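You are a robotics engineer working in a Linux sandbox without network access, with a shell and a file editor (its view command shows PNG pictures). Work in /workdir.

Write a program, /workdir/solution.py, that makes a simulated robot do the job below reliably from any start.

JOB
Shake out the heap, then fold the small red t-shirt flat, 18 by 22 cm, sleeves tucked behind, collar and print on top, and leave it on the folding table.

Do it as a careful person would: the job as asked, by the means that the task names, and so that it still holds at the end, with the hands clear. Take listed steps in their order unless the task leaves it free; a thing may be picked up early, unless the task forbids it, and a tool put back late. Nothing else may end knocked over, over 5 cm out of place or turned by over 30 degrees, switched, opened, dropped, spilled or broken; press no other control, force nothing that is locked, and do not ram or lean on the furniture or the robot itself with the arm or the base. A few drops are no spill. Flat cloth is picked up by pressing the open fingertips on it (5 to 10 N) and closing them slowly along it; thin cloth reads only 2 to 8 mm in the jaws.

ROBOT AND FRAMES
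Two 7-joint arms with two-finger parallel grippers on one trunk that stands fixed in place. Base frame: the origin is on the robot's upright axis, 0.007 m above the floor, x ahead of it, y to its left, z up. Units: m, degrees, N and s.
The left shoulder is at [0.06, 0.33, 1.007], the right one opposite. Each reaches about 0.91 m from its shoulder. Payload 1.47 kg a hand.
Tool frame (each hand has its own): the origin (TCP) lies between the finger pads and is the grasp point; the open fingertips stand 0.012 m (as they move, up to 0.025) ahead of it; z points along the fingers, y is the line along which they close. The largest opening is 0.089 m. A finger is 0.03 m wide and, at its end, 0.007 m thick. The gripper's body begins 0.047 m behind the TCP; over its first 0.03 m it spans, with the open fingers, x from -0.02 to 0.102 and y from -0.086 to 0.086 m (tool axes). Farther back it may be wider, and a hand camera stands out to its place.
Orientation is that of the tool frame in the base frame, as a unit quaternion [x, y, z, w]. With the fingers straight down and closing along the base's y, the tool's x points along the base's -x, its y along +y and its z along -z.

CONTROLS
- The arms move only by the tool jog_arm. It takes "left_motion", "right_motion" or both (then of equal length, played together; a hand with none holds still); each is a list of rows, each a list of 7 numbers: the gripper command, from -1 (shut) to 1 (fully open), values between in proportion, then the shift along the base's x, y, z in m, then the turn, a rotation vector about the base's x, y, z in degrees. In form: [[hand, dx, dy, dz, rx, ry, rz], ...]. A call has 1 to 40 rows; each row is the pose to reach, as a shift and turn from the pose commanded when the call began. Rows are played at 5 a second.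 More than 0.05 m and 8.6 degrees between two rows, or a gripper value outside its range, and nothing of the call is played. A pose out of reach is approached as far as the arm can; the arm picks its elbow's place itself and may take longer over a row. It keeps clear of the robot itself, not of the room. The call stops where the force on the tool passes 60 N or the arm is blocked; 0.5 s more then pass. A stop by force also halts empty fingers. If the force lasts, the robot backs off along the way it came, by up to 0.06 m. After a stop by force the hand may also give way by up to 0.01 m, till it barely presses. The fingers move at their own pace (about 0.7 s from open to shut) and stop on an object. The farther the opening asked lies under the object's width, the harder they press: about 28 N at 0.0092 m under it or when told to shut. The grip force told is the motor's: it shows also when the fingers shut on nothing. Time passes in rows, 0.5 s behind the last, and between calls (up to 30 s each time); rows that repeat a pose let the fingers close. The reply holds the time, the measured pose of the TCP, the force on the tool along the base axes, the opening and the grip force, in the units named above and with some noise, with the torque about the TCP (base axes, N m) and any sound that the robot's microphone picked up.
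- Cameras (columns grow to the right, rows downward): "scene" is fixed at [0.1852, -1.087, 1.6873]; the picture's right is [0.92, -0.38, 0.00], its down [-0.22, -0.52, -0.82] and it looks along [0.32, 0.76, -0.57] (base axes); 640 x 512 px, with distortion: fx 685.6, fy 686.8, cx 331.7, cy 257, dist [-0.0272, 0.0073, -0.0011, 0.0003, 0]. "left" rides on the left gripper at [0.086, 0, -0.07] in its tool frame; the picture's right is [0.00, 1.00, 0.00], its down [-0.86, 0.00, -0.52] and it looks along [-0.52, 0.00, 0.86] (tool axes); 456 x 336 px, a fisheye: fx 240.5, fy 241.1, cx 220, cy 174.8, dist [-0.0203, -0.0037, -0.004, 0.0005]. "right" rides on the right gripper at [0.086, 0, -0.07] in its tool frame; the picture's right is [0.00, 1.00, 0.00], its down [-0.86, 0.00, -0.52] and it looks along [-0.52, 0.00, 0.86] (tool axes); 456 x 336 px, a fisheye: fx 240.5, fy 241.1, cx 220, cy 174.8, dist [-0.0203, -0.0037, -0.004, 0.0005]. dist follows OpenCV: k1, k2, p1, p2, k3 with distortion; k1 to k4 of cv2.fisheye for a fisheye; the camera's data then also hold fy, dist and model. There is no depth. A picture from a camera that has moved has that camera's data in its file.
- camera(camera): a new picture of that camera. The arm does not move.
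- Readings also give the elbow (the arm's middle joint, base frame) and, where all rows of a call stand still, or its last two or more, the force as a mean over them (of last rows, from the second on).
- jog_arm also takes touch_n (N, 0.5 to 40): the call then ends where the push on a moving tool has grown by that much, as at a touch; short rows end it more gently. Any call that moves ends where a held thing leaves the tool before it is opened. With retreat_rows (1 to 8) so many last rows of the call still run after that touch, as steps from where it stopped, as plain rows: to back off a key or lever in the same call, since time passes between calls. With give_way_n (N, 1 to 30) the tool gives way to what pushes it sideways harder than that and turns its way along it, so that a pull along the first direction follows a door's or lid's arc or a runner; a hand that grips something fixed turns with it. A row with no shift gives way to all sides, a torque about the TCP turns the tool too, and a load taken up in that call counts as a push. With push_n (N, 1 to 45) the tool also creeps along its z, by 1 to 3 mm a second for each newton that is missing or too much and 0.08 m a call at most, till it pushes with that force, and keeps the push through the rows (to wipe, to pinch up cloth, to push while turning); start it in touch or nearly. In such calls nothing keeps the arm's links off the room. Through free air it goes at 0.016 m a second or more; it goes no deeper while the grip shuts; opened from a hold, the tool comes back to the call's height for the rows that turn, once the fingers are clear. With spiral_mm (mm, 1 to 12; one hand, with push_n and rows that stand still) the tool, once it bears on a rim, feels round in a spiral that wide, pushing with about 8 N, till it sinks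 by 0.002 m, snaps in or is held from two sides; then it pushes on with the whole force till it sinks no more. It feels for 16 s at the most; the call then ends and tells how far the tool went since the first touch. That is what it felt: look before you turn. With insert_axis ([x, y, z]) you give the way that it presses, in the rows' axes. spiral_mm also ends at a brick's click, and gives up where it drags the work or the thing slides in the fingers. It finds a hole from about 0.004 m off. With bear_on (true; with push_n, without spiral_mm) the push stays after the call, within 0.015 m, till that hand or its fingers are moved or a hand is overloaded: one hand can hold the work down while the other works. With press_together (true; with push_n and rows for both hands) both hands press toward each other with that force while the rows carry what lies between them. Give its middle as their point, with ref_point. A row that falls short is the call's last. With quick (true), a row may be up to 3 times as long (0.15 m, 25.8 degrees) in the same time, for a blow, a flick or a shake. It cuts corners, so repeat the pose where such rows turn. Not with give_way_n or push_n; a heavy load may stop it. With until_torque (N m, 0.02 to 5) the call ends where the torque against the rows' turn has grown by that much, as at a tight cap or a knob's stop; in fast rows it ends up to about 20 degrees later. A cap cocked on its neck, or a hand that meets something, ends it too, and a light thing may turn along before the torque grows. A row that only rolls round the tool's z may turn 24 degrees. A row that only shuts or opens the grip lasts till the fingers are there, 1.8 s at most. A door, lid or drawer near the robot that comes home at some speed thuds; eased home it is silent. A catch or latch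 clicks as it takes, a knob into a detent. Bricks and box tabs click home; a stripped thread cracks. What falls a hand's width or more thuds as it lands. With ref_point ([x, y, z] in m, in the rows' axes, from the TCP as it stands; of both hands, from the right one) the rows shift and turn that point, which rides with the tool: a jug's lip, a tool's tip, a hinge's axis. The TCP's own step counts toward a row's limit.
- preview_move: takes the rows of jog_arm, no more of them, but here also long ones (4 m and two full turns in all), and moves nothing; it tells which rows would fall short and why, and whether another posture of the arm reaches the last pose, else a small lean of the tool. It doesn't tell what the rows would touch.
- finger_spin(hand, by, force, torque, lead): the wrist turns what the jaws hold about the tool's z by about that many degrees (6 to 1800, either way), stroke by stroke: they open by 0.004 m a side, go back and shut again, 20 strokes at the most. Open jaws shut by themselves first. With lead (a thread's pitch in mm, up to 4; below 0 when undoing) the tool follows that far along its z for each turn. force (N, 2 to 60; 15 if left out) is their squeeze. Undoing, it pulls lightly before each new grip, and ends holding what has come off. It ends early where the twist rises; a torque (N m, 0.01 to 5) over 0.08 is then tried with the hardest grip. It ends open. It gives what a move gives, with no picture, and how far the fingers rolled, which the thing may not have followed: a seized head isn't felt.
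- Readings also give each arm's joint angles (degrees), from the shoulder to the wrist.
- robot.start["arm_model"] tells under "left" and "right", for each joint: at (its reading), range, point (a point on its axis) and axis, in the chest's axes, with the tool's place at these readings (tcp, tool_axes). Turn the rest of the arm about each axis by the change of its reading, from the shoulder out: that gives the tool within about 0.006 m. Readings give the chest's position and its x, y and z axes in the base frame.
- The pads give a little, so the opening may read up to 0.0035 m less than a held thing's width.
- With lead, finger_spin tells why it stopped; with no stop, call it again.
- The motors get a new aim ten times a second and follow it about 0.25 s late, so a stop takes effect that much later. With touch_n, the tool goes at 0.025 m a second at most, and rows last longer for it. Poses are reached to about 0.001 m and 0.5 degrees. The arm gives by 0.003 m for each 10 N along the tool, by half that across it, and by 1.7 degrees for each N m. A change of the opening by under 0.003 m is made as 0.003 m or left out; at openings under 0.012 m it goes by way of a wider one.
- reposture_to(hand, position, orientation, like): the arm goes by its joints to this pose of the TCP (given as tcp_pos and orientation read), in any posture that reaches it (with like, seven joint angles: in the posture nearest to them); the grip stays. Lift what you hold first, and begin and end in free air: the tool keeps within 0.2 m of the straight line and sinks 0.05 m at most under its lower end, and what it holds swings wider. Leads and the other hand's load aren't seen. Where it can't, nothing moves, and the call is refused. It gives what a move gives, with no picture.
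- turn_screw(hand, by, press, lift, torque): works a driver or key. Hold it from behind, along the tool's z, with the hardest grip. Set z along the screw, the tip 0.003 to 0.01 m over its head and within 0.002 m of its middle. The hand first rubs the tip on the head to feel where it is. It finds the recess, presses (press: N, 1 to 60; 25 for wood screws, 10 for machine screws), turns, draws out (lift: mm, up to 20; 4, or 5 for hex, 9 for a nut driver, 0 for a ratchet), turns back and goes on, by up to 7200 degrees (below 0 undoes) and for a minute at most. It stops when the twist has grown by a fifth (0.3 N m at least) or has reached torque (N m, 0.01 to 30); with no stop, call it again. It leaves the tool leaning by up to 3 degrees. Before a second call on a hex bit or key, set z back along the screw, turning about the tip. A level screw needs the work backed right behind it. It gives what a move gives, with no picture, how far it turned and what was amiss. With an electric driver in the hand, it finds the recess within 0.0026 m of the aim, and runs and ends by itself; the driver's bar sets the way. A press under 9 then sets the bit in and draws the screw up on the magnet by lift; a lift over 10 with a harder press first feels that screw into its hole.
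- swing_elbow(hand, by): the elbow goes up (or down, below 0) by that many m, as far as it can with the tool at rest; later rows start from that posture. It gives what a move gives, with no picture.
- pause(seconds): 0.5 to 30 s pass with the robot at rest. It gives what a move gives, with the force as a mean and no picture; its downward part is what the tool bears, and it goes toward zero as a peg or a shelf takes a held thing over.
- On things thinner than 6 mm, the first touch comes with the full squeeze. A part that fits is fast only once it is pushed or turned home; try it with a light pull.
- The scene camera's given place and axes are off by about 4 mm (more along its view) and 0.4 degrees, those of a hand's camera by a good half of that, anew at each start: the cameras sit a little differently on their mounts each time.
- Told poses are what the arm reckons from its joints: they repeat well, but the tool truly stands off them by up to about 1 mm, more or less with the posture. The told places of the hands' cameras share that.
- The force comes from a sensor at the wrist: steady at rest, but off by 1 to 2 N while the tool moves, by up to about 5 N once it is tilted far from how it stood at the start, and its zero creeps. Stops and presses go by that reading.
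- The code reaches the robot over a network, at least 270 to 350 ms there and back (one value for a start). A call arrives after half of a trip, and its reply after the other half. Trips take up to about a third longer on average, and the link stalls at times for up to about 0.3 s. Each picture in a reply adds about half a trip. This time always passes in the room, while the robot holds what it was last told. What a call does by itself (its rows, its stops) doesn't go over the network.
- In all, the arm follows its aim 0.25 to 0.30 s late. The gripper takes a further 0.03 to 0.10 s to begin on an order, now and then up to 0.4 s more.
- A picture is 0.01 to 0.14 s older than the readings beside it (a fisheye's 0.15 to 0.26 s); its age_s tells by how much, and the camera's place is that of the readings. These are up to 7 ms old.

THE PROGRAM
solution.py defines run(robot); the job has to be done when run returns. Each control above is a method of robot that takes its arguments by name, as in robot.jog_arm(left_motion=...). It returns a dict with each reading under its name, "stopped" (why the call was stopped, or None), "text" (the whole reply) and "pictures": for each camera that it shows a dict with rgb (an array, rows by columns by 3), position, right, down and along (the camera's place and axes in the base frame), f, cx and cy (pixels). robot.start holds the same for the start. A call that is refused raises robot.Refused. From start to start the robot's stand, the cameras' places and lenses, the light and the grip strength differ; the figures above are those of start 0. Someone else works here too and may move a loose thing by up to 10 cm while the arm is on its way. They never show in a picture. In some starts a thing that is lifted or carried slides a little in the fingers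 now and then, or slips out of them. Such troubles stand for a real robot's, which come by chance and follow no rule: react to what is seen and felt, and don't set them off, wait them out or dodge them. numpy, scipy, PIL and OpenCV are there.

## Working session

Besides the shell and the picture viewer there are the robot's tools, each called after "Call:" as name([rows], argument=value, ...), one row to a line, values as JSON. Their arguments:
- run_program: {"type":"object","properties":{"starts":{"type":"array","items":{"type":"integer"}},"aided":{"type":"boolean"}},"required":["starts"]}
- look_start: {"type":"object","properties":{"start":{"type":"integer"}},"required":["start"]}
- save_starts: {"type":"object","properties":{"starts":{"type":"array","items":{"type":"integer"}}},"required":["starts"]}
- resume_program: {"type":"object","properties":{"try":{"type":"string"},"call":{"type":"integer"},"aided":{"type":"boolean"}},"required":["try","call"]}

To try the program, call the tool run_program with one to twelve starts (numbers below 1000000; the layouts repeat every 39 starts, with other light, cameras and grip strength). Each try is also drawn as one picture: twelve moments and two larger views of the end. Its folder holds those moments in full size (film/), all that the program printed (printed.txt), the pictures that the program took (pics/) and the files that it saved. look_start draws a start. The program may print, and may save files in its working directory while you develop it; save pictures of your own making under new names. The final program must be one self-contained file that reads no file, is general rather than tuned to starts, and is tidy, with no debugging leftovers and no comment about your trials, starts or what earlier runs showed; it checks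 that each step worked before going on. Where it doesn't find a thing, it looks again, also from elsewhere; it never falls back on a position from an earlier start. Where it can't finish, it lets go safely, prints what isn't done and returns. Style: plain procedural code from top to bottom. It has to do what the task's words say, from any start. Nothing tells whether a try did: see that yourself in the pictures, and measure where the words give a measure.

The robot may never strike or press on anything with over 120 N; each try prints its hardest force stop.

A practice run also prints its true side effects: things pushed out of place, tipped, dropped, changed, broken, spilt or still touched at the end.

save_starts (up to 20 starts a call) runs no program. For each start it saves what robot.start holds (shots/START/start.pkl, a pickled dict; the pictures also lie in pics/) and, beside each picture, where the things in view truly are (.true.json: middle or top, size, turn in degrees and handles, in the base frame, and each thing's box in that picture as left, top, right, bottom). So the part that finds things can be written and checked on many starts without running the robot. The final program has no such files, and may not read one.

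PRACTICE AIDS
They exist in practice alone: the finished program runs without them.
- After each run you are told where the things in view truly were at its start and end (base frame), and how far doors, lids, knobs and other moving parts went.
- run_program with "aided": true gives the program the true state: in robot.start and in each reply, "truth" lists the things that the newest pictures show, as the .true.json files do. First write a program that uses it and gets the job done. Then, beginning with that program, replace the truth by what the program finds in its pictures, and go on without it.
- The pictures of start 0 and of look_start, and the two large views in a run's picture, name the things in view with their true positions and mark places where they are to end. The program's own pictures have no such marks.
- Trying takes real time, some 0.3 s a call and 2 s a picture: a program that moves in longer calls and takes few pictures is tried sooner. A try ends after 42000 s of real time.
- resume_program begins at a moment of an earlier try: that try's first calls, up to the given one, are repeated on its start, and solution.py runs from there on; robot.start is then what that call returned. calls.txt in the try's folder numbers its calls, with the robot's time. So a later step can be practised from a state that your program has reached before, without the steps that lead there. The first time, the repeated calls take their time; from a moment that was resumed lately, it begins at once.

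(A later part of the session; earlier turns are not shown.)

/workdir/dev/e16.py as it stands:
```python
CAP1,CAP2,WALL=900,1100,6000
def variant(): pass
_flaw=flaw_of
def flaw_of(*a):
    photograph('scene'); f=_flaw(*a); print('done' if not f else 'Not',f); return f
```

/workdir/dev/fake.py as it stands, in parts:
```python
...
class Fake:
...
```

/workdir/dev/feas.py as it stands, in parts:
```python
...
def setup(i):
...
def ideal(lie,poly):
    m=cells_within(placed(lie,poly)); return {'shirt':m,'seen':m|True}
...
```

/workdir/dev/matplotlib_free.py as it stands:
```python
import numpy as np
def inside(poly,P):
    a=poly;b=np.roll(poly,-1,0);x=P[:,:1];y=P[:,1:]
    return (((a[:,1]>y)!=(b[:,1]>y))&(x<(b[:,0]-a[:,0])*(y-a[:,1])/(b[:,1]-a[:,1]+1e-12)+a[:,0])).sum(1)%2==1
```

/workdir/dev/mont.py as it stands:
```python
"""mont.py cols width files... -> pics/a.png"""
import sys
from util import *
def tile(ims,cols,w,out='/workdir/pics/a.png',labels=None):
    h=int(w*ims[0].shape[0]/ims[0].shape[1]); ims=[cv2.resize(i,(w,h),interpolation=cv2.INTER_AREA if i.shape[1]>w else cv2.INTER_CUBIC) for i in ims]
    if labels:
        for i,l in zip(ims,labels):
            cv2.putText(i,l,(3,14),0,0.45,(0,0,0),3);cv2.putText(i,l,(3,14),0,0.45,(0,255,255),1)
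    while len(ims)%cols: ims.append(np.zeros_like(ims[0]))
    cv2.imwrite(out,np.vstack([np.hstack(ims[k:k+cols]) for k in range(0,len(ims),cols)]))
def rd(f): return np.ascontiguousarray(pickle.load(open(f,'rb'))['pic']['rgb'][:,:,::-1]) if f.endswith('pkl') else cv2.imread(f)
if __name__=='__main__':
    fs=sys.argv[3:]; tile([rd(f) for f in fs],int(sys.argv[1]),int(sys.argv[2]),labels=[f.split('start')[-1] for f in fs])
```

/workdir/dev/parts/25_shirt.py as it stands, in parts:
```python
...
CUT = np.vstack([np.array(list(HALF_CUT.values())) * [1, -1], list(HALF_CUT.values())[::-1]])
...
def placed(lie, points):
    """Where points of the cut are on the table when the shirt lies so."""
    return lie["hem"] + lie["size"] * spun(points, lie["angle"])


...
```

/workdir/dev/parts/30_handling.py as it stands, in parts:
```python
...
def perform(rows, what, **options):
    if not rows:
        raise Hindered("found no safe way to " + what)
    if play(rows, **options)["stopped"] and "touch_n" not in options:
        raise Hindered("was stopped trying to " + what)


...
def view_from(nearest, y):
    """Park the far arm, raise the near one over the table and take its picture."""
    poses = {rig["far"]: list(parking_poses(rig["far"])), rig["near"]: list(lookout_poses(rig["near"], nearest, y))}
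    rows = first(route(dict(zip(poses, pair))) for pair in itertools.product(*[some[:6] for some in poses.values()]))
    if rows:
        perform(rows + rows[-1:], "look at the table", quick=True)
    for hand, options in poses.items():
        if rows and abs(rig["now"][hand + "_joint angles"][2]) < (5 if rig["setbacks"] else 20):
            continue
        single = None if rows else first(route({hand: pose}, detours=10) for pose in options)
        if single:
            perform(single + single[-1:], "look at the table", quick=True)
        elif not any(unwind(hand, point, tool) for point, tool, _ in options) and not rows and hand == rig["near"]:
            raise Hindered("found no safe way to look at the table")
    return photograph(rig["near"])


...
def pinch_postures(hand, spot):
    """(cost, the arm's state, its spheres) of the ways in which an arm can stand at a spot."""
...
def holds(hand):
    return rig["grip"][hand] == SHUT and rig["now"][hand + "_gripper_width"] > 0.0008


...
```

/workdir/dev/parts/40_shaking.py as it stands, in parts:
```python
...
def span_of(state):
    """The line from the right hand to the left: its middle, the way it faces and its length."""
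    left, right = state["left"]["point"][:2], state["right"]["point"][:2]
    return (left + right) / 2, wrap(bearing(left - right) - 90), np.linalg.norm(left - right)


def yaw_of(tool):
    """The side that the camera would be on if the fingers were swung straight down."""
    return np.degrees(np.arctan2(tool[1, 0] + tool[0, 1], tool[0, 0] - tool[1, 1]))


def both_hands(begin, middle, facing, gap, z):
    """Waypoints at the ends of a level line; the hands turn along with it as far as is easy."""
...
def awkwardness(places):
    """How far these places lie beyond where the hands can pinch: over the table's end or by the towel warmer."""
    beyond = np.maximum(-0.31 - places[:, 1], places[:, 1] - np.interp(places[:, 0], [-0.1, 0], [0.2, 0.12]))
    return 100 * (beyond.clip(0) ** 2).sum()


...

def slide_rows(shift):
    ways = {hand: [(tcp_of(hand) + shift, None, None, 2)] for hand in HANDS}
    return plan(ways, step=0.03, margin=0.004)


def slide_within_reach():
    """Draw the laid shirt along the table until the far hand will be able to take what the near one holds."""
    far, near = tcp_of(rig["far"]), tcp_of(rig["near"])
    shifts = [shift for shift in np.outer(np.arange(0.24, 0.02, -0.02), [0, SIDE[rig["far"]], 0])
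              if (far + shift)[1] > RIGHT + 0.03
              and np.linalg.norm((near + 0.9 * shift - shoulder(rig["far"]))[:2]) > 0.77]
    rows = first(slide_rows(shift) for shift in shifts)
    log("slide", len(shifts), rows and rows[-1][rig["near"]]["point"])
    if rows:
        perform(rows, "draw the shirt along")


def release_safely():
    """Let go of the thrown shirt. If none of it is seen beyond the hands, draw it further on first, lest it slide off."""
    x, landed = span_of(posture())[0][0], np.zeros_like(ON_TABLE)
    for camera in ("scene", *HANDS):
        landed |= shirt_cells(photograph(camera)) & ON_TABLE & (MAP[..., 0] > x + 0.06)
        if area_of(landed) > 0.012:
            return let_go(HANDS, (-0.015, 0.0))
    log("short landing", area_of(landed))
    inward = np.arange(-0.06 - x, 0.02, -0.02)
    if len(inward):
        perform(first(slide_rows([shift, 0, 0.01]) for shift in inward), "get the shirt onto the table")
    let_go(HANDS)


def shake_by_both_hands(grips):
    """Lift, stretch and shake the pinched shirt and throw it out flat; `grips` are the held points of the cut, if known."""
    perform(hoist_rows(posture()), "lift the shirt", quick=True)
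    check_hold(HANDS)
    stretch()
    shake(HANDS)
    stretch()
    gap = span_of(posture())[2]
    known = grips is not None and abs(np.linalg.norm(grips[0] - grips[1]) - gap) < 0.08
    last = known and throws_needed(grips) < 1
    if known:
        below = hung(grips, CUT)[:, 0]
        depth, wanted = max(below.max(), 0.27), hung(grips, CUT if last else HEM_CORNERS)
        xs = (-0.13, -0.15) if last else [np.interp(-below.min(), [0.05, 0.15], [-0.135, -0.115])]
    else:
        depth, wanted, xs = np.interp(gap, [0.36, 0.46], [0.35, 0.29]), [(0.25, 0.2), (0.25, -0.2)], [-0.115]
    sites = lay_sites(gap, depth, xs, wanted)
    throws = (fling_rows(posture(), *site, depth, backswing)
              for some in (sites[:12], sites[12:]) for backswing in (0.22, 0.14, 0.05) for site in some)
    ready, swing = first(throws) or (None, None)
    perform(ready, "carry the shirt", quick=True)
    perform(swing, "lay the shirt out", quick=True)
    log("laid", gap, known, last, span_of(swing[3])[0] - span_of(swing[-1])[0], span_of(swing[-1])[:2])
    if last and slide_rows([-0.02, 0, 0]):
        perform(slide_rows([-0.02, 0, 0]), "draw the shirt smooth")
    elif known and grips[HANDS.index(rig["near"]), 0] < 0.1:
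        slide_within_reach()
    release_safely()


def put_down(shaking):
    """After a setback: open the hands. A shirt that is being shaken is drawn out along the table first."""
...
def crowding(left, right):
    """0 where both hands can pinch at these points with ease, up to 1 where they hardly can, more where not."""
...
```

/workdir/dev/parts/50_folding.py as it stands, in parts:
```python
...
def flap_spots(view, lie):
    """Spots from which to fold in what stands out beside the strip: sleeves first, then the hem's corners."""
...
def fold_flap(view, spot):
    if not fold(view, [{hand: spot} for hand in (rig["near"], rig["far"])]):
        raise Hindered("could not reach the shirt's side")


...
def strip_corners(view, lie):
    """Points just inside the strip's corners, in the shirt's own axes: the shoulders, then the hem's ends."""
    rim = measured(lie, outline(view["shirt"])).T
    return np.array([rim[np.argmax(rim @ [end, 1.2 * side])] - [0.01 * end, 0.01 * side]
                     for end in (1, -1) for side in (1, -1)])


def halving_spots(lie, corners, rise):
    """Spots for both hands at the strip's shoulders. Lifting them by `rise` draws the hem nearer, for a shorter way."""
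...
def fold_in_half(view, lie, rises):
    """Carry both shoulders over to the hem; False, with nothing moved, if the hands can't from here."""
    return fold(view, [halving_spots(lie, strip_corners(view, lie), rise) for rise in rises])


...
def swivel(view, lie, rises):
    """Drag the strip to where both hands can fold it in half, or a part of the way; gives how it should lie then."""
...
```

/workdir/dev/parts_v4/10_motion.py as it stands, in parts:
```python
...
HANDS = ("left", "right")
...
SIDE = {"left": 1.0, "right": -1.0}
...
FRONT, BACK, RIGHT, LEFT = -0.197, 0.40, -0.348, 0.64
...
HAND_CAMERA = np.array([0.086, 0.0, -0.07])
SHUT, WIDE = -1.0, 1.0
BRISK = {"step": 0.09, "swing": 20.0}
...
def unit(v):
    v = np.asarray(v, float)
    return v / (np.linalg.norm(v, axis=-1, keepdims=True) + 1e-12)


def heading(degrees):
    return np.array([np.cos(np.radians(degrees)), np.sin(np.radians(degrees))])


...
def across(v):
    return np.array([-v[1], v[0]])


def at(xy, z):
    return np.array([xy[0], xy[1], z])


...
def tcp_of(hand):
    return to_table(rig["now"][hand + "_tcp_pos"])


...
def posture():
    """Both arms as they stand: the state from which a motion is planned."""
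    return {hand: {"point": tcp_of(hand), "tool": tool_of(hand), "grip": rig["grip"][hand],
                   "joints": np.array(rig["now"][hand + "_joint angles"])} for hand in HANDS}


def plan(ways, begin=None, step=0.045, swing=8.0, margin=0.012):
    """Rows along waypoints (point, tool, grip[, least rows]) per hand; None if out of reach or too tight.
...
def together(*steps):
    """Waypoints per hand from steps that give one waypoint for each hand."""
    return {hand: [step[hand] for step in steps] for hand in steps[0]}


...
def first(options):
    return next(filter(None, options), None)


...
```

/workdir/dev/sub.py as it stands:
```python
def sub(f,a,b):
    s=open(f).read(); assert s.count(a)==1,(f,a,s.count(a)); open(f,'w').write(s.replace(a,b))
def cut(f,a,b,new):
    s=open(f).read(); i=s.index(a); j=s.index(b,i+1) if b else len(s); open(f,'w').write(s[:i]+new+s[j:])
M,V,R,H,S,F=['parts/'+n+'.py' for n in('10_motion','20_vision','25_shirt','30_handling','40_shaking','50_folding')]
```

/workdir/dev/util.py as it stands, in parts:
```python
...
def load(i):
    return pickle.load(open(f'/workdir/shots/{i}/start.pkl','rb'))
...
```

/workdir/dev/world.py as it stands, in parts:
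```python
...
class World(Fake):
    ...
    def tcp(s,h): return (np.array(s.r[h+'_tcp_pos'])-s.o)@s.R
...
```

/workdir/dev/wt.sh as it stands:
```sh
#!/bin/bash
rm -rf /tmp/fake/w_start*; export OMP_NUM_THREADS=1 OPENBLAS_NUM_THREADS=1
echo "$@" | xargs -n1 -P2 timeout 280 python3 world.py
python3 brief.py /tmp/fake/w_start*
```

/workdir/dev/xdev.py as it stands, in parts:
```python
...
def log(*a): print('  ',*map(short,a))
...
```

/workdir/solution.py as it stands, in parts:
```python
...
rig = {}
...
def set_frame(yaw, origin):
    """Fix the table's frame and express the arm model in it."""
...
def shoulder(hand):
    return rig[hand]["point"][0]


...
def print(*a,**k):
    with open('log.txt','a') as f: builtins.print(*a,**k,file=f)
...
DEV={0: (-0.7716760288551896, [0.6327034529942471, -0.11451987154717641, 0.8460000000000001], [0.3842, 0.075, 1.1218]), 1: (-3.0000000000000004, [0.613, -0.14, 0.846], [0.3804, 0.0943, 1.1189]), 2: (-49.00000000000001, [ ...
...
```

```bash
cd /workdir/dev && sed -n 1,200p mk.py | head -20; cat > t45.py <<'E'
from dv import *
src=open('../solution.py').read(); exec([l for l in src.split('\n') if l.startswith('DEV')][0])
rows=[]
for i,(yaw,org,_) in DEV.items():
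    rig['start']=load(i); set_frame(yaw,org); rows.append((round(yaw),i,shoulder('left')[:2].round(2).tolist(),shoulder('right')[:2].round(2).tolist()))
for r in sorted(rows): print(*r,end=' | ')
E
python3 t45.py
```

```text
import sys
from util import *
D={}
for i in range(39):
    R,o=true_frame(i); D[i]=(np.degrees(np.arctan2(R[1,0],R[0,0])).item(),o.tolist(),load(i)['left_tcp_pos'])
src=''.join(open(f).read() for f in sorted(glob.glob('parts/[1-8]*.py')))
open('/workdir/solution.py','w').write(src+open('xdev.py').read()+f"\nDEV={D!r}\n"+open(sys.argv[1]).read())
-49 2 [-0.91, 0.12] [-0.41, -0.31] | -49 11 [-0.88, 0.04] [-0.39, -0.39] | -49 17 [-0.9, 0.05] [-0.4, -0.39] | -43 20 [-0.8, 0.39] [-0.36, -0.09] | -43 29 [-0.82, 0.39] [-0.37, -0.09] | -39 7 [-0.81, 0.4] [-0.39, -0.12] | -7 9 [-0.64, 0.45] [-0.56, -0.21] | -6 14 [-0.63, 0.45] [-0.56, -0.21] | -5 8 [-0.62, 0.45] [-0.56, -0.21] | -5 19 [-0.6, 0.45] [-0.54, -0.21] | -5 28 [-0.6, 0.45] [-0.54, -0.21] | -4 4 [-0.58, 0.45] [-0.54, -0.2] | -4 26 [-0.59, 0.45] [-0.55, -0.21] | -3 1 [-0.58, 0.44] [-0.54, -0.22] | -3 35 [-0.59, 0.46] [-0.55, -0.2] | -3 38 [-0.59, 0.46] [-0.56, -0.2] | -2 30 [-0.59, 0.47] [-0.57, -0.19] | -1 0 [-0.58, 0.44] [-0.57, -0.22] | -1 21 [-0.58, 0.45] [-0.57, -0.21] | 0 12 [-0.57, 0.47] [-0.57, -0.19] | 0 34 [-0.57, 0.43] [-0.57, -0.23] | 1 25 [-0.57, 0.44] [-0.58, -0.22] | 1 37 [-0.56, 0.44] [-0.57, -0.22] | 2 15 [-0.56, 0.43] [-0.58, -0.23] | 40 5 [-0.39, 0.34] [-0.82, -0.16] | 44 10 [-0.38, 0.3] [-0.83, -0.18] | 47 22 [-0.35, 0.3] [-0.83, -0.15] | 47 23 [-0.36, 0.29] [-0.84, -0.16] | 47 31 [-0.36, 0.31] [-0.84, -0.14] | 47 32 [-0.36, 0.29] [-0.85, -0.16] | 48 13 [-0.36, 0.29] [-0.85, -0.15] | 48 27 [-0.36, 0.29] [-0.85, -0.15] | 49 6 [-0.37, 0.27] [-0.87, -0.16] | 49 18 [-0.35, 0.3] [-0.85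, -0.13] | 49 33 [-0.33, 0.27] [-0.83, -0.16] | 50 24 [-0.33, 0.28] [-0.83, -0.15] | 51 36 [-0.32, 0.28] [-0.84, -0.14] | 52 3 [-0.35, 0.26] [-0.87, -0.14] | 52 16 [-0.34, 0.29] [-0.86, -0.11] | 
```

```bash
cd /workdir/dev && python3 - <<'E'
from sub import *
sub(S,'''    log("slide", len(shifts), rows and rows[-1][rig["near"]]["point"])''','''    log("slide", len(shifts), rows and rows[-1][rig["near"]]["point"], rig["why"], rows and str(rows[-1][rig["near"]]["joints"].round().astype(int)))''')
E
sed 's/CAP1,CAP2,WALL=900,1100/CAP1,CAP2,WALL=250,450/' e16.py > ew.py; python3 mk.py ew.py && ./wt.sh 20 7 | cut -c1-300; grep -h "slide" /tmp/fake/w_start{20,7}/log.txt | head
```

```text
7 267s |.21 |.35 -?? |.61 NlHl |.79 NrCl |.83 --NrHr |.78 NrCl |.83 ---NrHr |.79 ---NrHl |.64 NrCr |.88 CrHr |.92 HrHls |.92 CAP
20 257s |.22 |.34 ?? |.57 NlHl |.78 NrCl |.8 --NrHr |.76 -NrCl |.8 ---NrHr |.76 ---NrHl |.62 NlHl |.76 -NrCl |.79 ----NrHr |.76 CAP
   slide 11 [-0.115, -0.071, 0.04] (left room [-0.115, 0.351, 0.04]) [-40 -32  -2 156   5  67  14]
   slide 11 [-0.115, -0.093, 0.04] (left room [-0.115, 0.333, 0.04]) [-35 -33 -12 157  -1  67  15]
   slide 11 [-0.115, -0.093, 0.04] (left room [-0.115, 0.333, 0.04]) [-25 -34 -21 156  -6  68   5]
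   slide 11 [-0.115, -0.132, 0.04] (right reach [-0.115, -0.112, 0.04]) [-33 -37 -21 158  -9  66  -2]
   slide 11 [-0.115, -0.078, 0.04] (left room [-0.115, 0.358, 0.04]) [-34 -33 -10 157   1  67   1]
   slide 11 [-0.115, -0.093, 0.04] (left room [-0.115, 0.333, 0.04]) [-31 -33 -15 157  -3  67  16]
   slide 11 [-0.115, -0.11, 0.04] (left room [-0.115, 0.33, 0.04]) [-32 -27  -8 153  -1  62   1]
   slide 11 [-0.115, -0.109, 0.04] (left room [-0.115, 0.329, 0.04]) [-26 -29 -14 154  -4  61   5]
   slide 11 [-0.115, -0.119, 0.04] (left room [-0.115, 0.319, 0.04]) [-23 -29 -18 153  -7  62   5]
   slide 11 [-0.115, -0.129, 0.04] (left room [-0.115, 0.349, 0.04]) [-30 -31 -13 156  -5  59   1]
```

```bash
cd /workdir/dev && python3 - <<'E'
from sub import *
cut(S,'def slide_rows(','def release_safely(','''def slide_rows(x, y):
    """Rows that shift both hands along the table with the shirt's edge between them."""
    begin = posture()
    middle, facing, gap = span_of(begin)
    steps = [both_hands(begin, middle + shift, facing, gap, 0.042)
             for shift in np.linspace((0, 0), (x, y), 3 + int(abs(y) / 0.04))[1:]]
    return plan(together(*steps), begin, margin=0.004)


def slide_within_reach():
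    """Draw the laid shirt along the table until the far hand will be able to take what the near one holds."""
    near, far = rig["near"], rig["far"]
    shifts = SIDE[far] * np.arange(0, 0.3, 0.02)
    costs = [0.5 * abs(y) + crowding(**{near: shoulder(near)[:2], far: tcp_of(near)[:2] + [0, y]}, spare=0.04)
             + awkwardness(np.array([[-1, min(tcp_of(far)[1] + y, 0)]])) for y in shifts]
    rows = first(slide_rows(0, y) for y in shifts[np.argmin(costs):1:-1])
    log("slide", shifts[np.argmin(costs)], rows and rows[-1][rig["near"]]["point"], rig["why"], rows and str(rows[-1][rig["near"]]["joints"].round().astype(int)))
    if rows:
        perform(rows, "draw the shirt along")


''')
cut(S,'def slide_within_reach(','def release_safely(','''def handy_for_far_arm(points):
    """Whether the far hand reaches these points with ease, without passing close by the other shoulder."""
    near, far = shoulder(rig["near"])[:2], shoulder(rig["far"])[:2]
    passing = SIDE[rig["far"]] * unit(points - far) @ across(near - far)
    return (np.linalg.norm(points - far, axis=-1) < 0.78) & (passing > 0.2)


def slide_within_reach():
    """Draw the laid shirt along the table until the far hand will be able to take what the near one holds."""
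    near, far = tcp_of(rig["near"])[:2], tcp_of(rig["far"])[:2]
    shifts = [y for y in SIDE[rig["far"]] * np.arange(0.28, 0.03, -0.02)
              if far[1] + y > RIGHT + 0.03 and not handy_for_far_arm(near + [0, 0.9 * y])]
    rows = first(slide_rows(0, y) for y in shifts)
    log("slide", shifts[:1], rows and rows[-1][rig["near"]]["point"], rig["why"], rows and str(rows[-1][rig["near"]]["joints"].round().astype(int)))
    if rows:
        perform(rows, "draw the shirt along")


''')
sub(S,'slide_rows([shift, 0, 0.01])','slide_rows(shift, 0)')
sub(S,'''    if last and slide_rows([-0.02, 0, 0]):
        perform(slide_rows([-0.02, 0, 0]), "draw the shirt smooth")''','''    if last and slide_rows(-0.02, 0):
        perform(slide_rows(-0.02, 0), "draw the shirt smooth")''')
E
python3 mk.py ew.py && ./wt.sh 20 7 | cut -c1-300; grep -h "slide" /tmp/fake/w_start{20,7}/log.txt | head
```

```text
7 267s |.21 |.35 -?? |.61 NlHl |.79 NrCl |.83 --NrHr |.78 NrCl |.83 ---NrHr |.79 ---NrHl |.64 NrCr |.88 CrHr |.92 HrHls |.92 CAP
20 260s |.22 |.34 ?? |.57 NlHl |.78 NrCl |.8 --NrHr |.76 -NrCl |.8 ---NrHr |.76 ---NrHl |.62 NlHl |.76 -NrCl |.8 ----NrHr |.76 CAP
   slide (0.260) [-0.115, 0.009, 0.042] (left room [-0.115, 0.431, 0.042]) [-33 -26  13 151   5  68  33]
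   slide (0.260) [-0.115, -0.013, 0.042] (left room [-0.115, 0.413, 0.042]) [-23 -26  -1 151  -1  69  34]
   slide (0.260) [-0.115, -0.013, 0.042] (left room [-0.115, 0.413, 0.042]) [ -8 -27 -15 151  -6  70  25]
   slide (0.280) [-0.115, 0.008, 0.042] (left room [-0.115, 0.472, 0.042]) [ -9 -26 -10 151  -4  68  27]
   slide (0.260) [-0.115, 0.001, 0.042] (left room [-0.115, 0.439, 0.042]) [-14 -26  -6 151  -3  68  54]
   slide (0.260) [-0.115, -0.014, 0.042] (left room [-0.115, 0.414, 0.042]) [  4 -29 -27 151 -12  71  30]
   slide (0.260) [-0.115, -0.05, 0.042] (left room [-0.115, 0.39, 0.042]) [-27 -24   1 150   1  63  13]
   slide (0.280) [-0.115, -0.049, 0.042] (left room [-0.115, 0.389, 0.042]) [-18 -24  -7 150  -3  63  17]
   slide (0.280) [-0.115, -0.039, 0.042] (left room [-0.115, 0.399, 0.042]) [-12 -24 -11 150  -5  63  20]
   slide (0.280) [-0.115, -0.049, 0.042] (left room [-0.115, 0.429, 0.042]) [-16 -24  -9 150  -4  63  17]
```

```bash
cd /workdir/dev && grep -n "def \|throw\|fling" world.py | cut -c1-220; sed -n '/def release/,/^    def [a-z]*(/p' world.py | cut -c1-240 | head -50
```

```text
8:def un(v): return v/np.linalg.norm(v)
9:def ac(v): return np.array([-v[1],v[0]])
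11:    def __init__(s,i,seed=0):
17:    def flat(s,c,ang,up):
19:    def fold(s,p,n,top=True):
21:    def tcp(s,h): return (np.array(s.r[h+'_tcp_pos'])-s.o)@s.R
22:    def jog_arm(s,**k):
57:    def camera(s,camera):
```

```bash
cd /workdir/dev && sed -n 22,56p world.py | cut -c1-260
```

```text
    def jog_arm(s,**k):
        if 'touch_n' in k and len(s.held)==2 and s.tcp('left')[2]>0.2:
            g=np.linalg.norm(s.U[s.held['left']]-s.U[s.held['right']])
            n=1+sum(np.linalg.norm(np.array(s.r['left_tcp_pos'])+a[1:4]-s.r['right_tcp_pos']-b[1:4])<g for a,b in zip(k['left_motion'],k['right_motion'])); cut=n<len(k['left_motion'])
            k['left_motion']=k['left_motion'][:n];k['right_motion']=k['right_motion'][:n]; r=super().jog_arm(**k)
            if cut: r['stopped']='as was asked'
            return r
        before={h:s.tcp(h) for h in('left','right')}
        r=super().jog_arm(**k)
        for h in('left','right'):
            if h+'_motion' in k and k[h+'_motion'][-1][0]<-0.99 and h not in s.held:
                d=np.linalg.norm(s.X-s.tcp(h)[:2],axis=1); s.held[h]=np.argmin(np.maximum(d,0.004)-1e-6*s.lay)
        s.high|=any(s.tcp(h)[2]>0.3 for h in s.held)
        if len(s.held)==2 and s.tcp('left')[2]<0.1<before['left'][2]: s.dir=before['left'][:2]+np.array(k['left_motion'][-5][1:4])@s.R[:,:2]-s.tcp('left')[:2]
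        opened=[h for h in s.held if r[h+'_gripper_width']>0.01]
        if not opened: s.top=max(r_[3] for h in('left','right') for r_ in k.get(h+'_motion',[]))
        if len(opened)==1<len(s.held): del s.held[opened[0]]; opened=[]
        if s.held and (opened or (s.high and all(s.tcp(h)[2]<0.1 for h in s.held))):
            P=[(before[h] if opened else s.tcp(h))[:2] for h in s.held]; tw=np.sign(before[list(s.held)[0]][1]-P[0][1]+1e-9); I=list(s.held.values()); U=s.U-s.U[I[0]]
            if not s.high:
                p=s.X[I].mean(0); q=np.mean(P,0)
                if getattr(s,'laid',0): pass
                elif len(I)==2 and s.top<0.03:
                    a=np.angle(complex(*(P[1]-P[0]))/complex(*(s.X[I[1]]-s.X[I[0]]))); s.X=q+(s.X-p)@Rz(a)[:2,:2].T
                elif np.linalg.norm(q-p)<0.012: pass
                elif (q-p)@(p-s.X.mean(0))>0: s.X+=q-p
                else: s.fold((p+q)/2,un(p-q))
            elif len(I)==2:
                e=un(U[I[1]]); E=un(P[1]-P[0]); sg=np.sign(U.mean(0)@ac(e)); SG=np.sign(ac(E)@s.dir)
                s.X=P[0]+np.outer(U@e,E)+np.outer(U@ac(e),ac(E))*sg*SG; s.up[:]=sg*SG>0; s.lay[:]=0; s.fold(P[0]-0.022*SG*ac(E),-SG*ac(E),s.rng.random()<.5)
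            else:
                e=un(U.mean(0)); s.X=P[0]+tw*(np.outer(U@e,[0,1])+np.outer(U@ac(e),[-1,0])); s.up[:]=True; s.lay[:]=0
                for n in([1,-.25*tw],[-1,-.25*tw])*3: s.fold(P[0]-[0,0.06*tw],un(np.array(n)),s.rng.random()<.5)
            s.laid=not opened; s.held={} if opened else s.held; s.high=False
        return r
```

```bash
cd /workdir/dev && python3 - <<'E'
from sub import *
sub('world.py',"        s.high|=any(","        if getattr(s,'laid',0) and len(s.held)==2 and r['left_gripper_width']<0.01: s.X+=(s.tcp('left')-before['left'])[:2]*[0,1]\n        s.high|=any(")
E
./wt.sh 20 7 29 4 9 11 | cut -c1-300
```

```text
4 162s |.25 |.45 Hl?l |.73 HrHl |.96 HlHr |.95 Fr |.71 Fr |.47 . . . SW |.47 S.010 |.26 rect 0.175 0.225 0.983 85.320 done None The shirt is shaken out and folded, and lies on the table wi
7 259s |.21 |.35 -?? |.61 NlHl |.79 HrHls |.92 -HrHl |.92 -HlTl |.92 HlHr |.92 Fr |.68 Fr |.46 . . . . . . SW |.47 . . . S.190 |.31 rect 0.176 0.272 0.974 45.200 Not the fold is uneven or off size, 18 by 27 cm !<the fold is uneven or off size, 18 by 27 cm (arms > |.31 |.39 CAP
9 258s |.21 |.42 ?? |.72 TlTr |.78 TlHl |.95 |.95 HlHr |.95 Fr |.7 Fr |.47 . . . . . . . . . . SW |.47 . . . . . S.233 |.34 rect 0.174 0.300 0.982 27.600 Not the print is not on top !<the print is not on top (left reach [-0.18, 0.056,> |.34 |.4 ----??s |.38 ----??s |.26 -----??s |.31 CAP
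11 171s |.2 |.42 -??s |.69 --TlCr |.64 TlHl |.87 |.87 Fr |.65 Fr |.44 . . . SW |.44 . S.010 |.23 rect 0.171 0.209 0.992 77.480 done None The shirt is shaken out and folded, and lies on the table wi
20 271s |.22 |.34 ?? |.57 NlHl |.78 HrHls |.88 --HlTls |.88 HlHrs |.88 HlHr |.88 Fr |.65 Fr |.45 . . . . . . . . . SW |.46 . . . . . . SW |.45 . . . . . S.233 |.33 rect 0.174 0.290 0.983 26.280 Not the print is not on top !<the print is not on top (right room [-0.009, 0.169> |.33 CAP
29 267s |.17 |.4 ?? |.66 HlTl |.86 HlHr |.86 Fr |.64 Fr |.45 . . . . . . . . . . . . SW |.45 . . . . . . SW |.45 . . . . . S.233 |.32 rect 0.174 0.280 0.981 25.160 Not the print is not on top !<the print is not on top (right reach [-0.08, -0.04> |.32 |.24 ?? |.55 NlHl |.78 HlHrs |.86 CAP
```

```bash
cd /workdir/dev && grep -A30 "strip" /tmp/fake/w_start9/log.txt | grep "strip\|carry\|goal\|==" | head -22 | cut -c1-200
```

```text
   strip 0.174 0.425 {hem:[-0.149, -0.094] size:1.000 angle:0.903}
   carry {left:([0.244, -0.013] [-0.345, -0.005] 0.010) right:([0.244, -0.164] [-0.345, -0.005] 0.010)} (45 25) (left room [-0.349, 0.199, 0.29])
   carry {left:([0.244, -0.013] [-0.345, -0.005] 0.010) right:([0.244, -0.164] [-0.345, -0.005] 0.010)} (None -25) (left room [-0.349, 0.199, 0.29])
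   goal {hem:[-0.017, 0.182] angle:-100.000 size:1.000}
   carry {left:([-0.141, -0.163] None None) right:([0.244, -0.013] None None)} (0.800 0.400 0) (right reach [-0.011, -0.219, 0.044])
   carry {left:([-0.141, -0.163] None None) right:([0.244, -0.164] None None)} (0.800 0.400 0) (right reach [-0.034, -0.24, 0.044])
   carry {left:([-0.141, -0.021] None None) right:([0.244, -0.164] None None)} (0.800 0.400 0) (right reach [0.224, -0.181, 0.044])
   goal {hem:[-0.017, 0.152] angle:-100.000 size:1.000}
   carry {left:([-0.141, -0.163] None None) right:([0.244, -0.013] None None)} (0.800 0.400 0) (right reach [-0.011, -0.249, 0.044])
   carry {left:([-0.141, -0.021] None None) right:([0.244, -0.164] None None)} (0.800 0.400 0) (right reach [0.224, -0.183, 0.044])
   carry {left:([-0.141, -0.163] None None) right:([0.244, -0.164] None None)} (0.800 0.400 0) (right reach [-0.034, -0.261, 0.044])
   goal {hem:[-0.085, 0.188] angle:-90.000 size:1.000}
   carry {left:([-0.141, -0.163] None None) right:([0.244, -0.013] None None)} (0.800 0.400 0) (right reach [-0.01, -0.206, 0.044])
   carry {left:([-0.141, -0.021] None None) right:([0.244, -0.164] None None)} (0.800 0.400 0) (right reach [0.223, -0.179, 0.044])
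   carry {left:([-0.141, -0.163] None None) right:([0.244, -0.164] None None)} (0.800 0.400 0) True
== s027 171s 0.47 -0.858
   strip 0.174 0.426 {hem:[-0.085, 0.184] size:1.000 angle:-89.506}
   carry {left:([-0.155, -0.211] [-0.003, 0.35] 0.010) right:([-0.007, -0.211] [-0.003, 0.35] 0.010)} (45 25) (arms [-0.007, -0.114, 0.139])
   carry {left:([-0.155, -0.211] [-0.003, 0.35] 0.010) right:([-0.007, -0.211] [-0.003, 0.35] 0.010)} (None -25) (left reach [-0.203, 0.009, 0.226])
   carry {left:([-0.155, -0.211] [-0.002, 0.245] 0.190) right:([-0.007, -0.211] [-0.002, 0.245] 0.190)} (45 25) (arms [-0.007, -0.159, 0.218])
   carry {left:([-0.155, -0.211] [-0.002, 0.245] 0.190) right:([-0.007, -0.211] [-0.002, 0.245] 0.190)} (None -25) (right reach [-0.007, -0.211, 0.125])
   carry {left:([-0.155, -0.211] [-0.002, 0.2] 0.233) right:([-0.007, -0.211] [-0.002, 0.2] 0.233)} (45 25) (arms [-0.007, -0.168, 0.259])
```

```bash
cd /workdir/dev && cat t39.py; ls fake* 2>/dev/null; sed -n 1,21p world.py | cut -c1-250; sed -n 57,90p world.py | cut -c1-250
```

```text
"""kinematic test of swivel + halving from ideal strips"""
from feas import *
import dv,time
dv.log=lambda *a:None
def setup2(i,y):
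    lp=dv.lookout_poses; import feas; feas.lookout_poses=lambda h,n,_:lp(h,n,np.clip(y,-0.17,0.1)); setup(i)
out=[]
def carry2(view,spots,way_of,styles,mk):
    w=way_to_carry(spots,way_of,styles); s=list(spots.values())[0]
    out.append('.' if not w else f"S{s['rise']}" if 'rise' in s else f"D{len(spots)}({s['path'][-1][1]:.0f})"); return bool(w)
dv.carry=carry2
for i in map(int,sys.argv[1:]):
    out=[]
    for hem,a in(((-0.18,-0.09),0),((-0.018,-0.27),74),((-0.01,0.09),-74)):
        lie=dict(hem=np.array(hem),angle=a,size=1); t=time.time()
        for k in range(4):
            setup2(i,placed(lie,[.21,0])[1]); v=ideal(lie,STRIP)
            if fold_in_half(v,lie,(0.01,0.19,0.233) if k else (0.01,)): break
            try: lie=swivel(v,lie,(0.01,0.19,0.233))
            except Hindered: out.append('FAIL'); break
        out.append(f' {time.time()-t:.0f}s | ')
    print(i,round(rig['yaw']),''.join(out),flush=True)
fake.py
"""fake robot with an origami shirt, for logic + kinematics tests"""
from fake import *
from matplotlib_free import inside
from scipy import ndimage
HALF=np.array([(0,-0.42),(0.155,-0.42),(0.152,-0.173),(0.196,-0.187),(0.246,-0.105),(0.15,-0.042),(0.048,0),(0.028,-0.014),(0,-0.017)])
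POLY=np.vstack([HALF,HALF[-2:0:-1]*[-1,1]])
G=np.stack(np.meshgrid(np.arange(-.25,.25,.002),np.arange(-.43,.01,.002)),-1).reshape(-1,2); G=G[inside(POLY,G)]
def un(v): return v/np.linalg.norm(v)
def ac(v): return np.array([-v[1],v[0]])
class World(Fake):
    def __init__(s,i,seed=0):
        super().__init__(i); s.R,s.o=true_frame(i); s.rng=np.random.default_rng(seed+i); s.held={}; s.high=False; s.rays={}
        s.U=G*s.rng.uniform(.97,1.03); s.X=s.U.copy(); s.up=np.ones(len(G),bool); s.lay=np.zeros(len(G))
        for k in range(4):
            a=s.rng.uniform(0,7); s.fold(s.X.mean(0)+0.03*np.array([np.cos(a),np.sin(a)]),np.array([np.cos(a),np.sin(a)]))
        s.X+=[-0.19-s.X[:,0].min(),0.0-s.X[:,1].mean()]
    def flat(s,c,ang,up):
        d=np.array([np.cos(ang),np.sin(ang)]); s.X=c+np.outer(s.U[:,1]+0.21,d)-np.outer(s.U[:,0],ac(d))*(1 if up else -1); s.up[:]=up; s.lay[:]=0
    def fold(s,p,n,top=True):
        d=(s.X-p)@n; m=d>0; s.X[m]-=2*np.outer(d[m],n); s.up[m]^=True; s.lay[m]=(2*s.lay.max()+1 if top else 2*s.lay.min()-1)-s.lay[m]
    def tcp(s,h): return (np.array(s.r[h+'_tcp_pos'])-s.o)@s.R
        return r
    def camera(s,camera):
        p=dict(s.start['pictures'][camera])
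        if camera not in s.rays:
            H,W=p['rgb'].shape[:2]; s.rays[camera]=ray({**p,'right':[1,0,0],'down':[0,1,0],'along':[0,0,1]},np.stack(np.meshgrid(np.arange(W),np.arange(H)),-1)).reshape(H,W,3)
        if camera!='scene':
            M=Rot.from_quat(s.r[camera+'_orientation']).as_matrix(); p.update(position=s.r[camera+'_tcp_pos']+M@[0.086,0,-0.07],right=M[:,1],down=M@un(np.array([-.86,0,-.52])),along=M@un(np.array([-.52,0,.86])))
        D=s.rays[camera]@np.array([p['right'],p['down'],p['along']])@s.R; e=(p['position']-s.o)@s.R; Q=e[:2]+D[...,:2]*(-e[2]/np.minimum(D[...,2:],-1e-3))
        col=np.tile(np.array([150,40,45],np.uint8),(len(G),1)); u,v=np.abs(G[:,0]),-G[:,1]
        col[s.up&(u<.044)&((abs(v-.09)<.014)|(abs(v-.175)<.014))]=(215,215,205); col[s.up&(u<.066)&(abs(v-.138)<.011)]=(200,170,30)
        im=np.full((600,700,3),180,np.uint8); o=np.argsort(s.lay,kind='stable'); ij=((s.X[o]+[.5,.7])/.002)
        J=(ij[:,None]+[(.25,.25),(.75,.25),(.25,.75),(.75,.75)]).astype(int).reshape(-1,2); im[J[:,0],J[:,1]]=np.repeat(col[o],4,0)
        p['rgb']=cv2.remap(im,((Q[...,1]+.7)/.002).astype('f4'),((Q[...,0]+.5)/.002).astype('f4'),1,borderValue=(180,180,180))
        K=[np.argmin(np.linalg.norm(G-q,axis=1)) for q in((-.155,-.42),(.155,-.42),(.246,-.105),(-.246,-.105),(0,0))]; B=np.c_[s.X[K],np.zeros(5)]@s.R.T+s.o
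        return {'text':'','pictures':{camera:p},'truth':[dict(name='shirt',own_corners=B[:4],neck=B[4],lies_open=round((im[...,0]!=180).sum()/len(G)*0.9,2))]}
if __name__=='__main__':
    for i in sys.argv[1:]:
        d=f'/tmp/fake/w_start{i}'; os.system(f'rm -rf {d}; mkdir -p {d}'); os.chdir(d)
        sp=importlib.util.spec_from_file_location('sol','/workdir/solution.py');m=importlib.util.module_from_spec(sp);sp.loader.exec_module(m)
        try: m.run(World(int(i)%39,int(i)//39))
        except Exception:
            import traceback; print('start',i,traceback.format_exc()[-500:])
```

```bash
cd /workdir/dev && cat feas.py | head -30 | cut -c1-220; cut -c1-200 fake.py | head -60
```

```text
from dv import *
def setup(i):
    R,o=true_frame(i); s=load(i); rig.update(start=s,now=s,grip={h:1.0 for h in HANDS},luck=np.random.default_rng(0),setbacks=0,why=None)
    set_frame(np.degrees(np.arctan2(R[1,0],R[0,0])),o); rig['near']=min(HANDS,key=lambda h:np.linalg.norm(shoulder(h)[:2]-[0,-0.05])); rig['far']=OTHER[rig['near']]
    now={}
    for h,poses in((rig['far'],parking_poses(rig['far'])),(rig['near'],lookout_poses(rig['near'],FRONT-0.03,-0.07))):
        for p,M,_ in poses:
            q=min((np.array([a,0,0,90,0,90,0.]) for a in range(-150,151,5)),key=lambda q:np.linalg.norm(arm_pose(h,q)[0]-p)); p0,M0=arm_pose(h,q)[:2]
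            for k in np.linspace(0,1,12):
                q=None if q is None else follow(h,q,p0+k*(p-p0),turn(k*turn_between(M0,M))@M0)
            if q is not None and room_gap(arm_balls(h,q))>0.015: break
        now.update({h+'_joint angles':q,h+'_tcp_pos':rig['axes']@p+rig['origin'],h+'_orientation':Rotation.from_matrix(rig['axes']@M).as_quat(),h+'_gripper_width':0.089})
    rig['now']=now
def ideal(lie,poly):
    m=cells_within(placed(lie,poly)); return {'shirt':m,'seen':m|True}
STRIP=np.array([(0,-.09),(.4,-.09),(.42,-.048),(.42,.048),(.4,.09),(0,.09)])
"""kinematic stand-in for the robot, for dry runs"""
import sys,importlib.util,copy
from util import *
import kin
from scipy.spatial.transform import Rotation as Rot
class Fake:
    class Refused(Exception): pass
    def __init__(s,i):
        s.start=load(i); s.r={k:v for k,v in s.start.items() if k not in('pictures','arm_model')}; s.r['text']=''; s.r['truth']=list(things(i).values()); s.z=true_frame(i)[1][2]
    def preview_move(s,**k): return dict(s.r)
    def reposture_to(s,hand,position,orientation,like):
        s.r.update({hand+'_tcp_pos':position,hand+'_orientation':orientation,hand+'_joint angles':np.round(like,1).tolist(),'stopped':None}); return dict(s.r)
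    def pause(s,**k): return dict(s.r)
    def camera(s,camera): return {**s.r,'pictures':{camera:s.start['pictures'][camera]}}
    def jog_arm(s,left_motion=None,right_motion=None,quick=False,touch_n=None,**k):
        s.r['stopped']=None
        for h,rows in(('left',left_motion),('right',right_motion)):
            if rows is None: continue
            assert 1<=len(rows)<=40
            p0=np.array(s.r[h+'_tcp_pos']);M0=Rot.from_quat(s.r[h+'_orientation']);q=s.r[h+'_joint angles'];lp,lM=p0,M0
            for row in rows:
                p=p0+row[1:4];M=Rot.from_rotvec(row[4:],degrees=True)*M0
                assert np.linalg.norm(p-lp)<=0.05*(3 if quick else 1),np.linalg.norm(p-lp)
                assert np.degrees((M*lM.inv()).magnitude())<=8.6*(3 if quick else 1)
                if touch_n and p[2]<s.z+0.025: s.r['stopped']='the force on the tool changed by as much as was asked';p,M=lp,lM;break
                q=kin.track(s.start['arm_model'][h],np.array(q)*[1,1,.98,1,1,1,1],p,M.as_matrix(),1);lp,lM=p,M
            s.r.update({h+'_tcp_pos':p.tolist(),h+'_orientation':M.as_quat().tolist(),h+'_joint angles':np.round(q,1).tolist(),h+'_gripper_width':max(0.003,(row[0]+1)*0.0445)});n=len(rows)
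        s.r['t']=round(s.r['t']+0.85+0.2*n,1)
        return dict(s.r)
if __name__=='__main__':
    os.makedirs('/tmp/fake',exist_ok=True);os.chdir('/tmp/fake')
    for i in sys.argv[1:]:
        sp=importlib.util.spec_from_file_location('sol','/workdir/solution.py');m=importlib.util.module_from_spec(sp);sp.loader.exec_module(m)
        print('=== start',i)
        try: m.run(Fake(int(i)))
        except RuntimeError as e:
            import traceback; print('FAIL',e,[f.lineno for f in traceback.extract_tb(e.__traceback__)],traceback.extract_tb(e.__traceback__)[-2].line)
```

```bash
cd /workdir/dev && cat > kb.py <<'E'
"""kinematic benchmark of the fold stage: kb.py seeds..."""
from feas import *
import dv,time
from fake import Fake
out=[]; VERB=os.environ.get('V')
def lg(*a):
    if a[0]=='carry':
        ok=a[-1] is True; s=list(a[1].values())[0]
        out.append(('.' if not VERB else '\n   '+('D' if s[2] is None else f'S{s[2]}')+str(a[2])+str([x if isinstance(x,str) else x.round(2).tolist() for x in a[-1] or ()])) if not ok else f'D{len(a[1])}' if s[2] is None else 'F' if len(a[1])==1 else f' S{s[2]}/{a[2][0]}')
dv.log=lg; dv.photograph=lambda c:None; dv.local_shift=lambda *a:(rng.normal(0,0.003,2),0)
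for seed in map(int,sys.argv[1:]):
    i=seed%39; rng=np.random.default_rng(seed); setup(i); out.clear(); t=time.time()
    rob=Fake(i); rob.r.update({k:np.array(v).tolist() for k,v in rig['now'].items()}); rig.update(robot=rob,now=dict(rob.r))
    lie=dict(hem=np.array([rng.uniform(-0.21,-0.16),rng.uniform(-0.13,-0.07)]),angle=rng.uniform(-10,8),size=1)
    def see(poly):
        view_from(FRONT-0.03,np.clip(placed(lie,[.21,0])[1]+(0,0,.15,-.1)[rig['setbacks']%4],-0.17,0.1)); return ideal(lie,poly)
    try:
        v=see(CUT); sp=flap_spots(v,lie)
        for s in sp:
            try: fold_flap(v,s)
            except Hindered as e: out.append('<'+str(e)[:30]+'>'); put_down(False)
            see(CUT)
        for k in range(5):
            v=see(dv.STRIP)
            try:
                if fold_in_half(v,lie,(0.01,0.19,0.233) if k else (0.01,)): break
                g=swivel(v,lie,(0.01,0.19,0.233)); a=g['angle']+rng.normal(0,3.5)
                lie=dict(hem=placed(g,[.21,0])+rng.normal(0,0.01,2)-0.21*heading(a),angle=a,size=1); rig['setbacks']=0
            except Hindered as e: out.append('<'+str(e)[-20:]+'>'); put_down(False); rig['setbacks']+=1
        else: out.append('FAIL')
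        see(CUT)
    except Hindered as e: out.append('!!'+str(e))
    print(seed,round(rig['yaw']),''.join(out),f'{time.time()-t:.0f}s',flush=True)
E
cat > kb.sh <<'E'
#!/bin/bash
export OMP_NUM_THREADS=1 OPENBLAS_NUM_THREADS=1
echo "$@" | xargs -n2 -P2 timeout 560 python3 kb.py | sort -k2 -n | paste -d'|' - -
E
chmod +x kb.sh; time ./kb.sh 0 1 4 8 9 14 15 19 3 5 6 10 16 24 2 11 17 7 20 29 46 59
```

```text
11 -49 FF..FF..D2 S0.01/45 7s|17 -49 FFFF..D2 S0.01/45 6s
2 -49 FFFF..D2. S0.01/None 7s|20 -43 FF.F....<could not reach the shirt's si>......D2......D2..... S0.233/None 54s
29 -43 FF...F.F.........D2......D2..... S0.233/None 54s|59 -43 FF....<could not reach the shirt's si>.F....D2......D2......D2..... S0.233/None 72s
46 -39 FFFF...D2... S0.19/None 17s|7 -39 FFF.F............D2......D2... S0.19/None 40s
9 -7 FFFF.....D2 S0.01/45 11s|14 -6 FFFF..D2. S0.01/None 8s
19 -5 FFFF..D2......D2.. S0.19/45 69s|8 -5 FFFF..D2. S0.01/None 8s
4 -4 FFFF..D2. S0.01/None 10s|1 -3 FFFF..D2 S0.01/45 6s
0 -1 FFFF..D2 S0.01/45 6s|15 2 FFFF..D2. S0.01/None 6s
5 40 FFFF..D2 S0.01/45 4s|10 44 FFFF..D2 S0.01/45 5s
6 49 FFFF..D2 S0.01/45 4s|24 50 FFFF..D2 S0.01/45 5s
16 52 FFFF..D2 S0.01/45 5s|3 52 FFFF..D2 S0.01/45 5s
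real	3m33.679s
user	6m52.598s
sys	0m0.718s
```

```bash
cd /workdir/dev && export OMP_NUM_THREADS=1; (V=1 python3 kb.py 19 > /tmp/a.txt & V=1 python3 kb.py 59 >/tmp/b.txt; wait); paste -d'|' - - < /tmp/a.txt;  paste -d'|' - - < /tmp/b.txt
```

```text
19 -5 FFFF|   S0.01(45, 25)['left', 'room', [-0.23, 0.36, 0.29]]
   S0.01(None, -25)['left', 'room', [-0.23, 0.36, 0.29]]D2|   S0.01(45, 25)['arms', [0.01, -0.06, 0.15]]
   S0.01(None, -25)['right', 'reach', [-0.01, -0.25, 0.12]]|   S0.19(45, 25)['left', 'reach', [-0.14, -0.01, 0.1]]
   S0.19(None, -25)['right', 'reach', [-0.01, -0.25, 0.12]]|   S0.233(45, 25)['left', 'reach', [-0.14, -0.05, 0.07]]
   S0.233(None, -25)['right', 'reach', [-0.01, -0.25, 0.12]]D2|   S0.01(45, 25)['arms', [0.03, 0.01, 0.12]]
   S0.01(None, -25)['arms', [0.03, -0.02, 0.14]] S0.19/45 65s|
59 -43 FF|   S0.005(45, 25)['right', 'reach', [-0.18, -0.23, 0.08]]
   S0.005(None, -25)['right', 'reach', [-0.16, -0.1, 0.03]]|   S0.005(45, 25)['right', 'reach', [-0.16, -0.1, 0.03]]
   S0.005(None, -25)['right', 'reach', [-0.16, -0.1, 0.03]]<could not reach the shirt's si>|   S0.005(45, 25)['right', 'reach', [-0.15, 0.04, 0.07]]F
   S0.01(45, 25)['right', 'reach', [-0.16, 0.02, 0.08]]|   S0.01(None, -25)['right', 'reach', [-0.16, 0.02, 0.08]]
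   D(0.8, 0.4, 0)['left', 'room', [-0.07, 0.28, 0.04]]|   D(0.8, 0.4, 0)['left', 'room', [-0.07, 0.28, 0.04]]D2
   S0.01(45, 25)['right', 'room', [-0.01, 0.13, 0.15]]|   S0.01(None, -25)['right', 'room', [-0.01, 0.15, 0.15]]
   S0.19(45, 25)['right', 'room', [-0.01, 0.11, 0.2]]|   S0.19(None, -25)['right', 'room', [-0.01, 0.15, 0.16]]
   S0.233(45, 25)['right', 'room', [-0.01, 0.11, 0.22]]|   S0.233(None, -25)['right', 'room', [-0.01, 0.15, 0.15]]D2
   S0.01(45, 25)['right', 'room', [0.0, 0.09, 0.14]]|   S0.01(None, -25)['right', 'room', [0.0, 0.09, 0.14]]
   S0.19(45, 25)['right', 'room', [0.0, 0.07, 0.21]]|   S0.19(None, -25)['right', 'room', [0.0, 0.09, 0.2]]
   S0.233(45, 25)['right', 'room', [0.0, 0.08, 0.23]]|   S0.233(None, -25)['right', 'room', [0.0, 0.11, 0.19]]D2
   S0.01(45, 25)['right', 'room', [0.01, 0.13, 0.15]]|   S0.01(None, -25)['right', 'room', [0.0, 0.17, 0.16]]
   S0.19(45, 25)['right', 'room', [0.0, 0.14, 0.16]]|   S0.19(None, -25)['right', 'room', [0.0, 0.17, 0.14]]
   S0.233(45, 25)['right', 'room', [0.01, 0.12, 0.17]] S0.233/None 71s|
```

```bash
cd /workdir/dev && python3 - <<'E'
from sub import *
sub('kb.py','for seed in map','''if VERB=='2':
    import collections; CNT=collections.Counter(); _fo=dv.follow; LAST={}
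    def fo(h,j,*a):
        LAST['j']=j; return _fo(h,j,*a)
    dv.follow=fo
    def tracer(n):
        f=getattr(dv,n)
        def w(*a,**k):
            r=f(*a,**k)
            if not r: CNT[n[:4]+':'+'/'.join(x[:5] for x in rig['why'] if isinstance(x,str))+(str((LAST['j'][[1,2,3,5]]/20).round().astype(int)*20) if 'reach' in rig['why'][:2][1:2] and len(rig['why'])==3 else '') if len(rig['why'])==3 else n[:4]+':arms']+=1
            return r
        setattr(dv,n,w)
    for n in('route','descent','carrying'): tracer(n)
    def lg2(*a):
        lg(*a)
        if a[0]=='carry': out.append('' if a[-1] is True else str(CNT.most_common(4))); CNT.clear()
    dv.log=lg2
for seed in map''')
E
V=2 python3 kb.py 19 | sed -n '4,5p;10,11p' | cut -c1-330
```

```text
   S0.01(45, 25)['arms', [0.01, -0.06, 0.15]][('carr:left/reach[  0 -20 120   0]', 9), ('carr:right/room', 7), ('carr:arms', 5), ('rout:left/reach[-20  60 100  60]', 4)]
   S0.01(None, -25)['right', 'reach', [-0.01, -0.25, 0.12]][('rout:left/reach[-20  60 100  60]', 22), ('rout:left/room', 6), ('rout:left/reach[-20  60 120  60]', 4), ('rout:left/reach[-40  60 120  80]', 3)]
   S0.01(45, 25)['arms', [0.03, 0.01, 0.12]][('carr:left/reach[ 20  20 120   0]', 10), ('carr:arms', 6), ('carr:right/room', 5), ('rout:left/reach[-20  40 100  60]', 4)]
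   S0.01(None, -25)['arms', [0.03, -0.02, 0.14]][('rout:left/reach[-20  40 100  60]', 18), ('carr:arms', 7), ('rout:left/room', 5), ('rout:left/reach[-20  60 120  60]', 5)] S0.19/45 67s
```

```bash
cd /workdir/dev && python3 - <<'E'
from sub import *
sub(H,'''< (5 if rig["setbacks"] else 20)''','''< (8 if rig["setbacks"] or hand == rig["far"] else 20)''')
E
time ./kb.sh 19 28 26 35 38 30 21 12 34 25 37 39 40 43 47 48 53 58 41 50 56 44 45 49
```

```text
41 -49 FFF.F..D2. S0.01/None 7s|50 -49 FFFF..D2 S0.01/45 5s
56 -49 FFFF..D2 S0.01/45 5s|48 -7 FFFF..D2. S0.01/None 8s
53 -6 FFFF..D2. S0.01/None 7s|19 -5 FFFF..D2......D2.. S0.19/45 67s
28 -5 FFFF..D2 S0.01/45 6s|47 -5 FFFF..D2 S0.01/45 7s
58 -5 FFFF..D2 S0.01/45 7s|26 -4 FFFF..D2 S0.01/45 6s
43 -4 FFFF..D2. S0.01/None 9s|35 -3 FFFF..D2 S0.01/45 10s
38 -3 FFFF..D2 S0.01/45 9s|40 -3 FFFF..D2 S0.01/45 5s
30 -2 FFFF..D2. S0.01/None 11s|21 -1 FFFF..D2.. S0.19/45 13s
39 -1 FFFF..D2 S0.01/45 6s|12 0 FFFF..D2. S0.01/None 11s
34 0 FFFF..D2 S0.01/45 6s|25 1 FFFF..D2 S0.01/45 5s
37 1 FFFF..D2 S0.01/45 6s|44 40 FFFF..D2 S0.01/45 5s
49 44 FFFF..D2 S0.01/45 4s|45 49 FFFF..D2 S0.01/45 4s
real	2m0.995s
user	3m51.227s
sys	0m0.634s
```

```bash
cd /workdir/dev && sed 's/^                if fold_in_half(v,lie/                if k==1: exec(open("\/tmp\/dbg.py").read())\n&/' kb.py > kb2.py && cat > /tmp/dbg.py <<'E'
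P=posture(); print({h:(P[h]['point'].round(2),P[h]['joints']) for h in HANDS})
spots=halving_spots(lie,strip_corners(v,lie),0.01); print([s['point'] for s in spots.values()])
for c,arm,_ in pinch_postures('left',spots['left'])[:4]:
    g=(at(spots['left']['point']-0.8*(arm['tool']@HAND_CAMERA)[:2],0.125),arm['tool'],WIDE)
    r=plan({'left':[g]},{**P,'right':{**P['right'],'joints':P['right']['joints']+[-90,0,0,0,0,0,0]}},**BRISK,margin=-1)
    print(round(yaw_of(arm['tool'])),arm['joints'].round(),r and [x['left']['joints'][:3].round().astype(int).tolist() for x in r])
sys.exit()
E
python3 kb2.py 19
```

```text
{'left': (array([-0.28,  0.38,  0.24]), array([-25.2, -36.5,  29.1, 122.9,  16.8,  90. , -18.6])), 'right': (array([-0.1 , -0.06,  0.46]), array([ 31.6,  -1.3, -13.4,  63.9,  -8.3,  98.3,  20.5]))}
[array([-0.16609872, -0.23321347]), array([-0.00921736, -0.25177361])]
-52 [64. 55. -1. 58. -3. 37.  8.] None
-67 [ 59.  55.   4.  58.   4.  38. -14.] None
-22 [ 75.  56. -15.  61. -28.  35.  62.] None
-37 [ 72.  52. -13.  71. -20.  21.  42.] None
```

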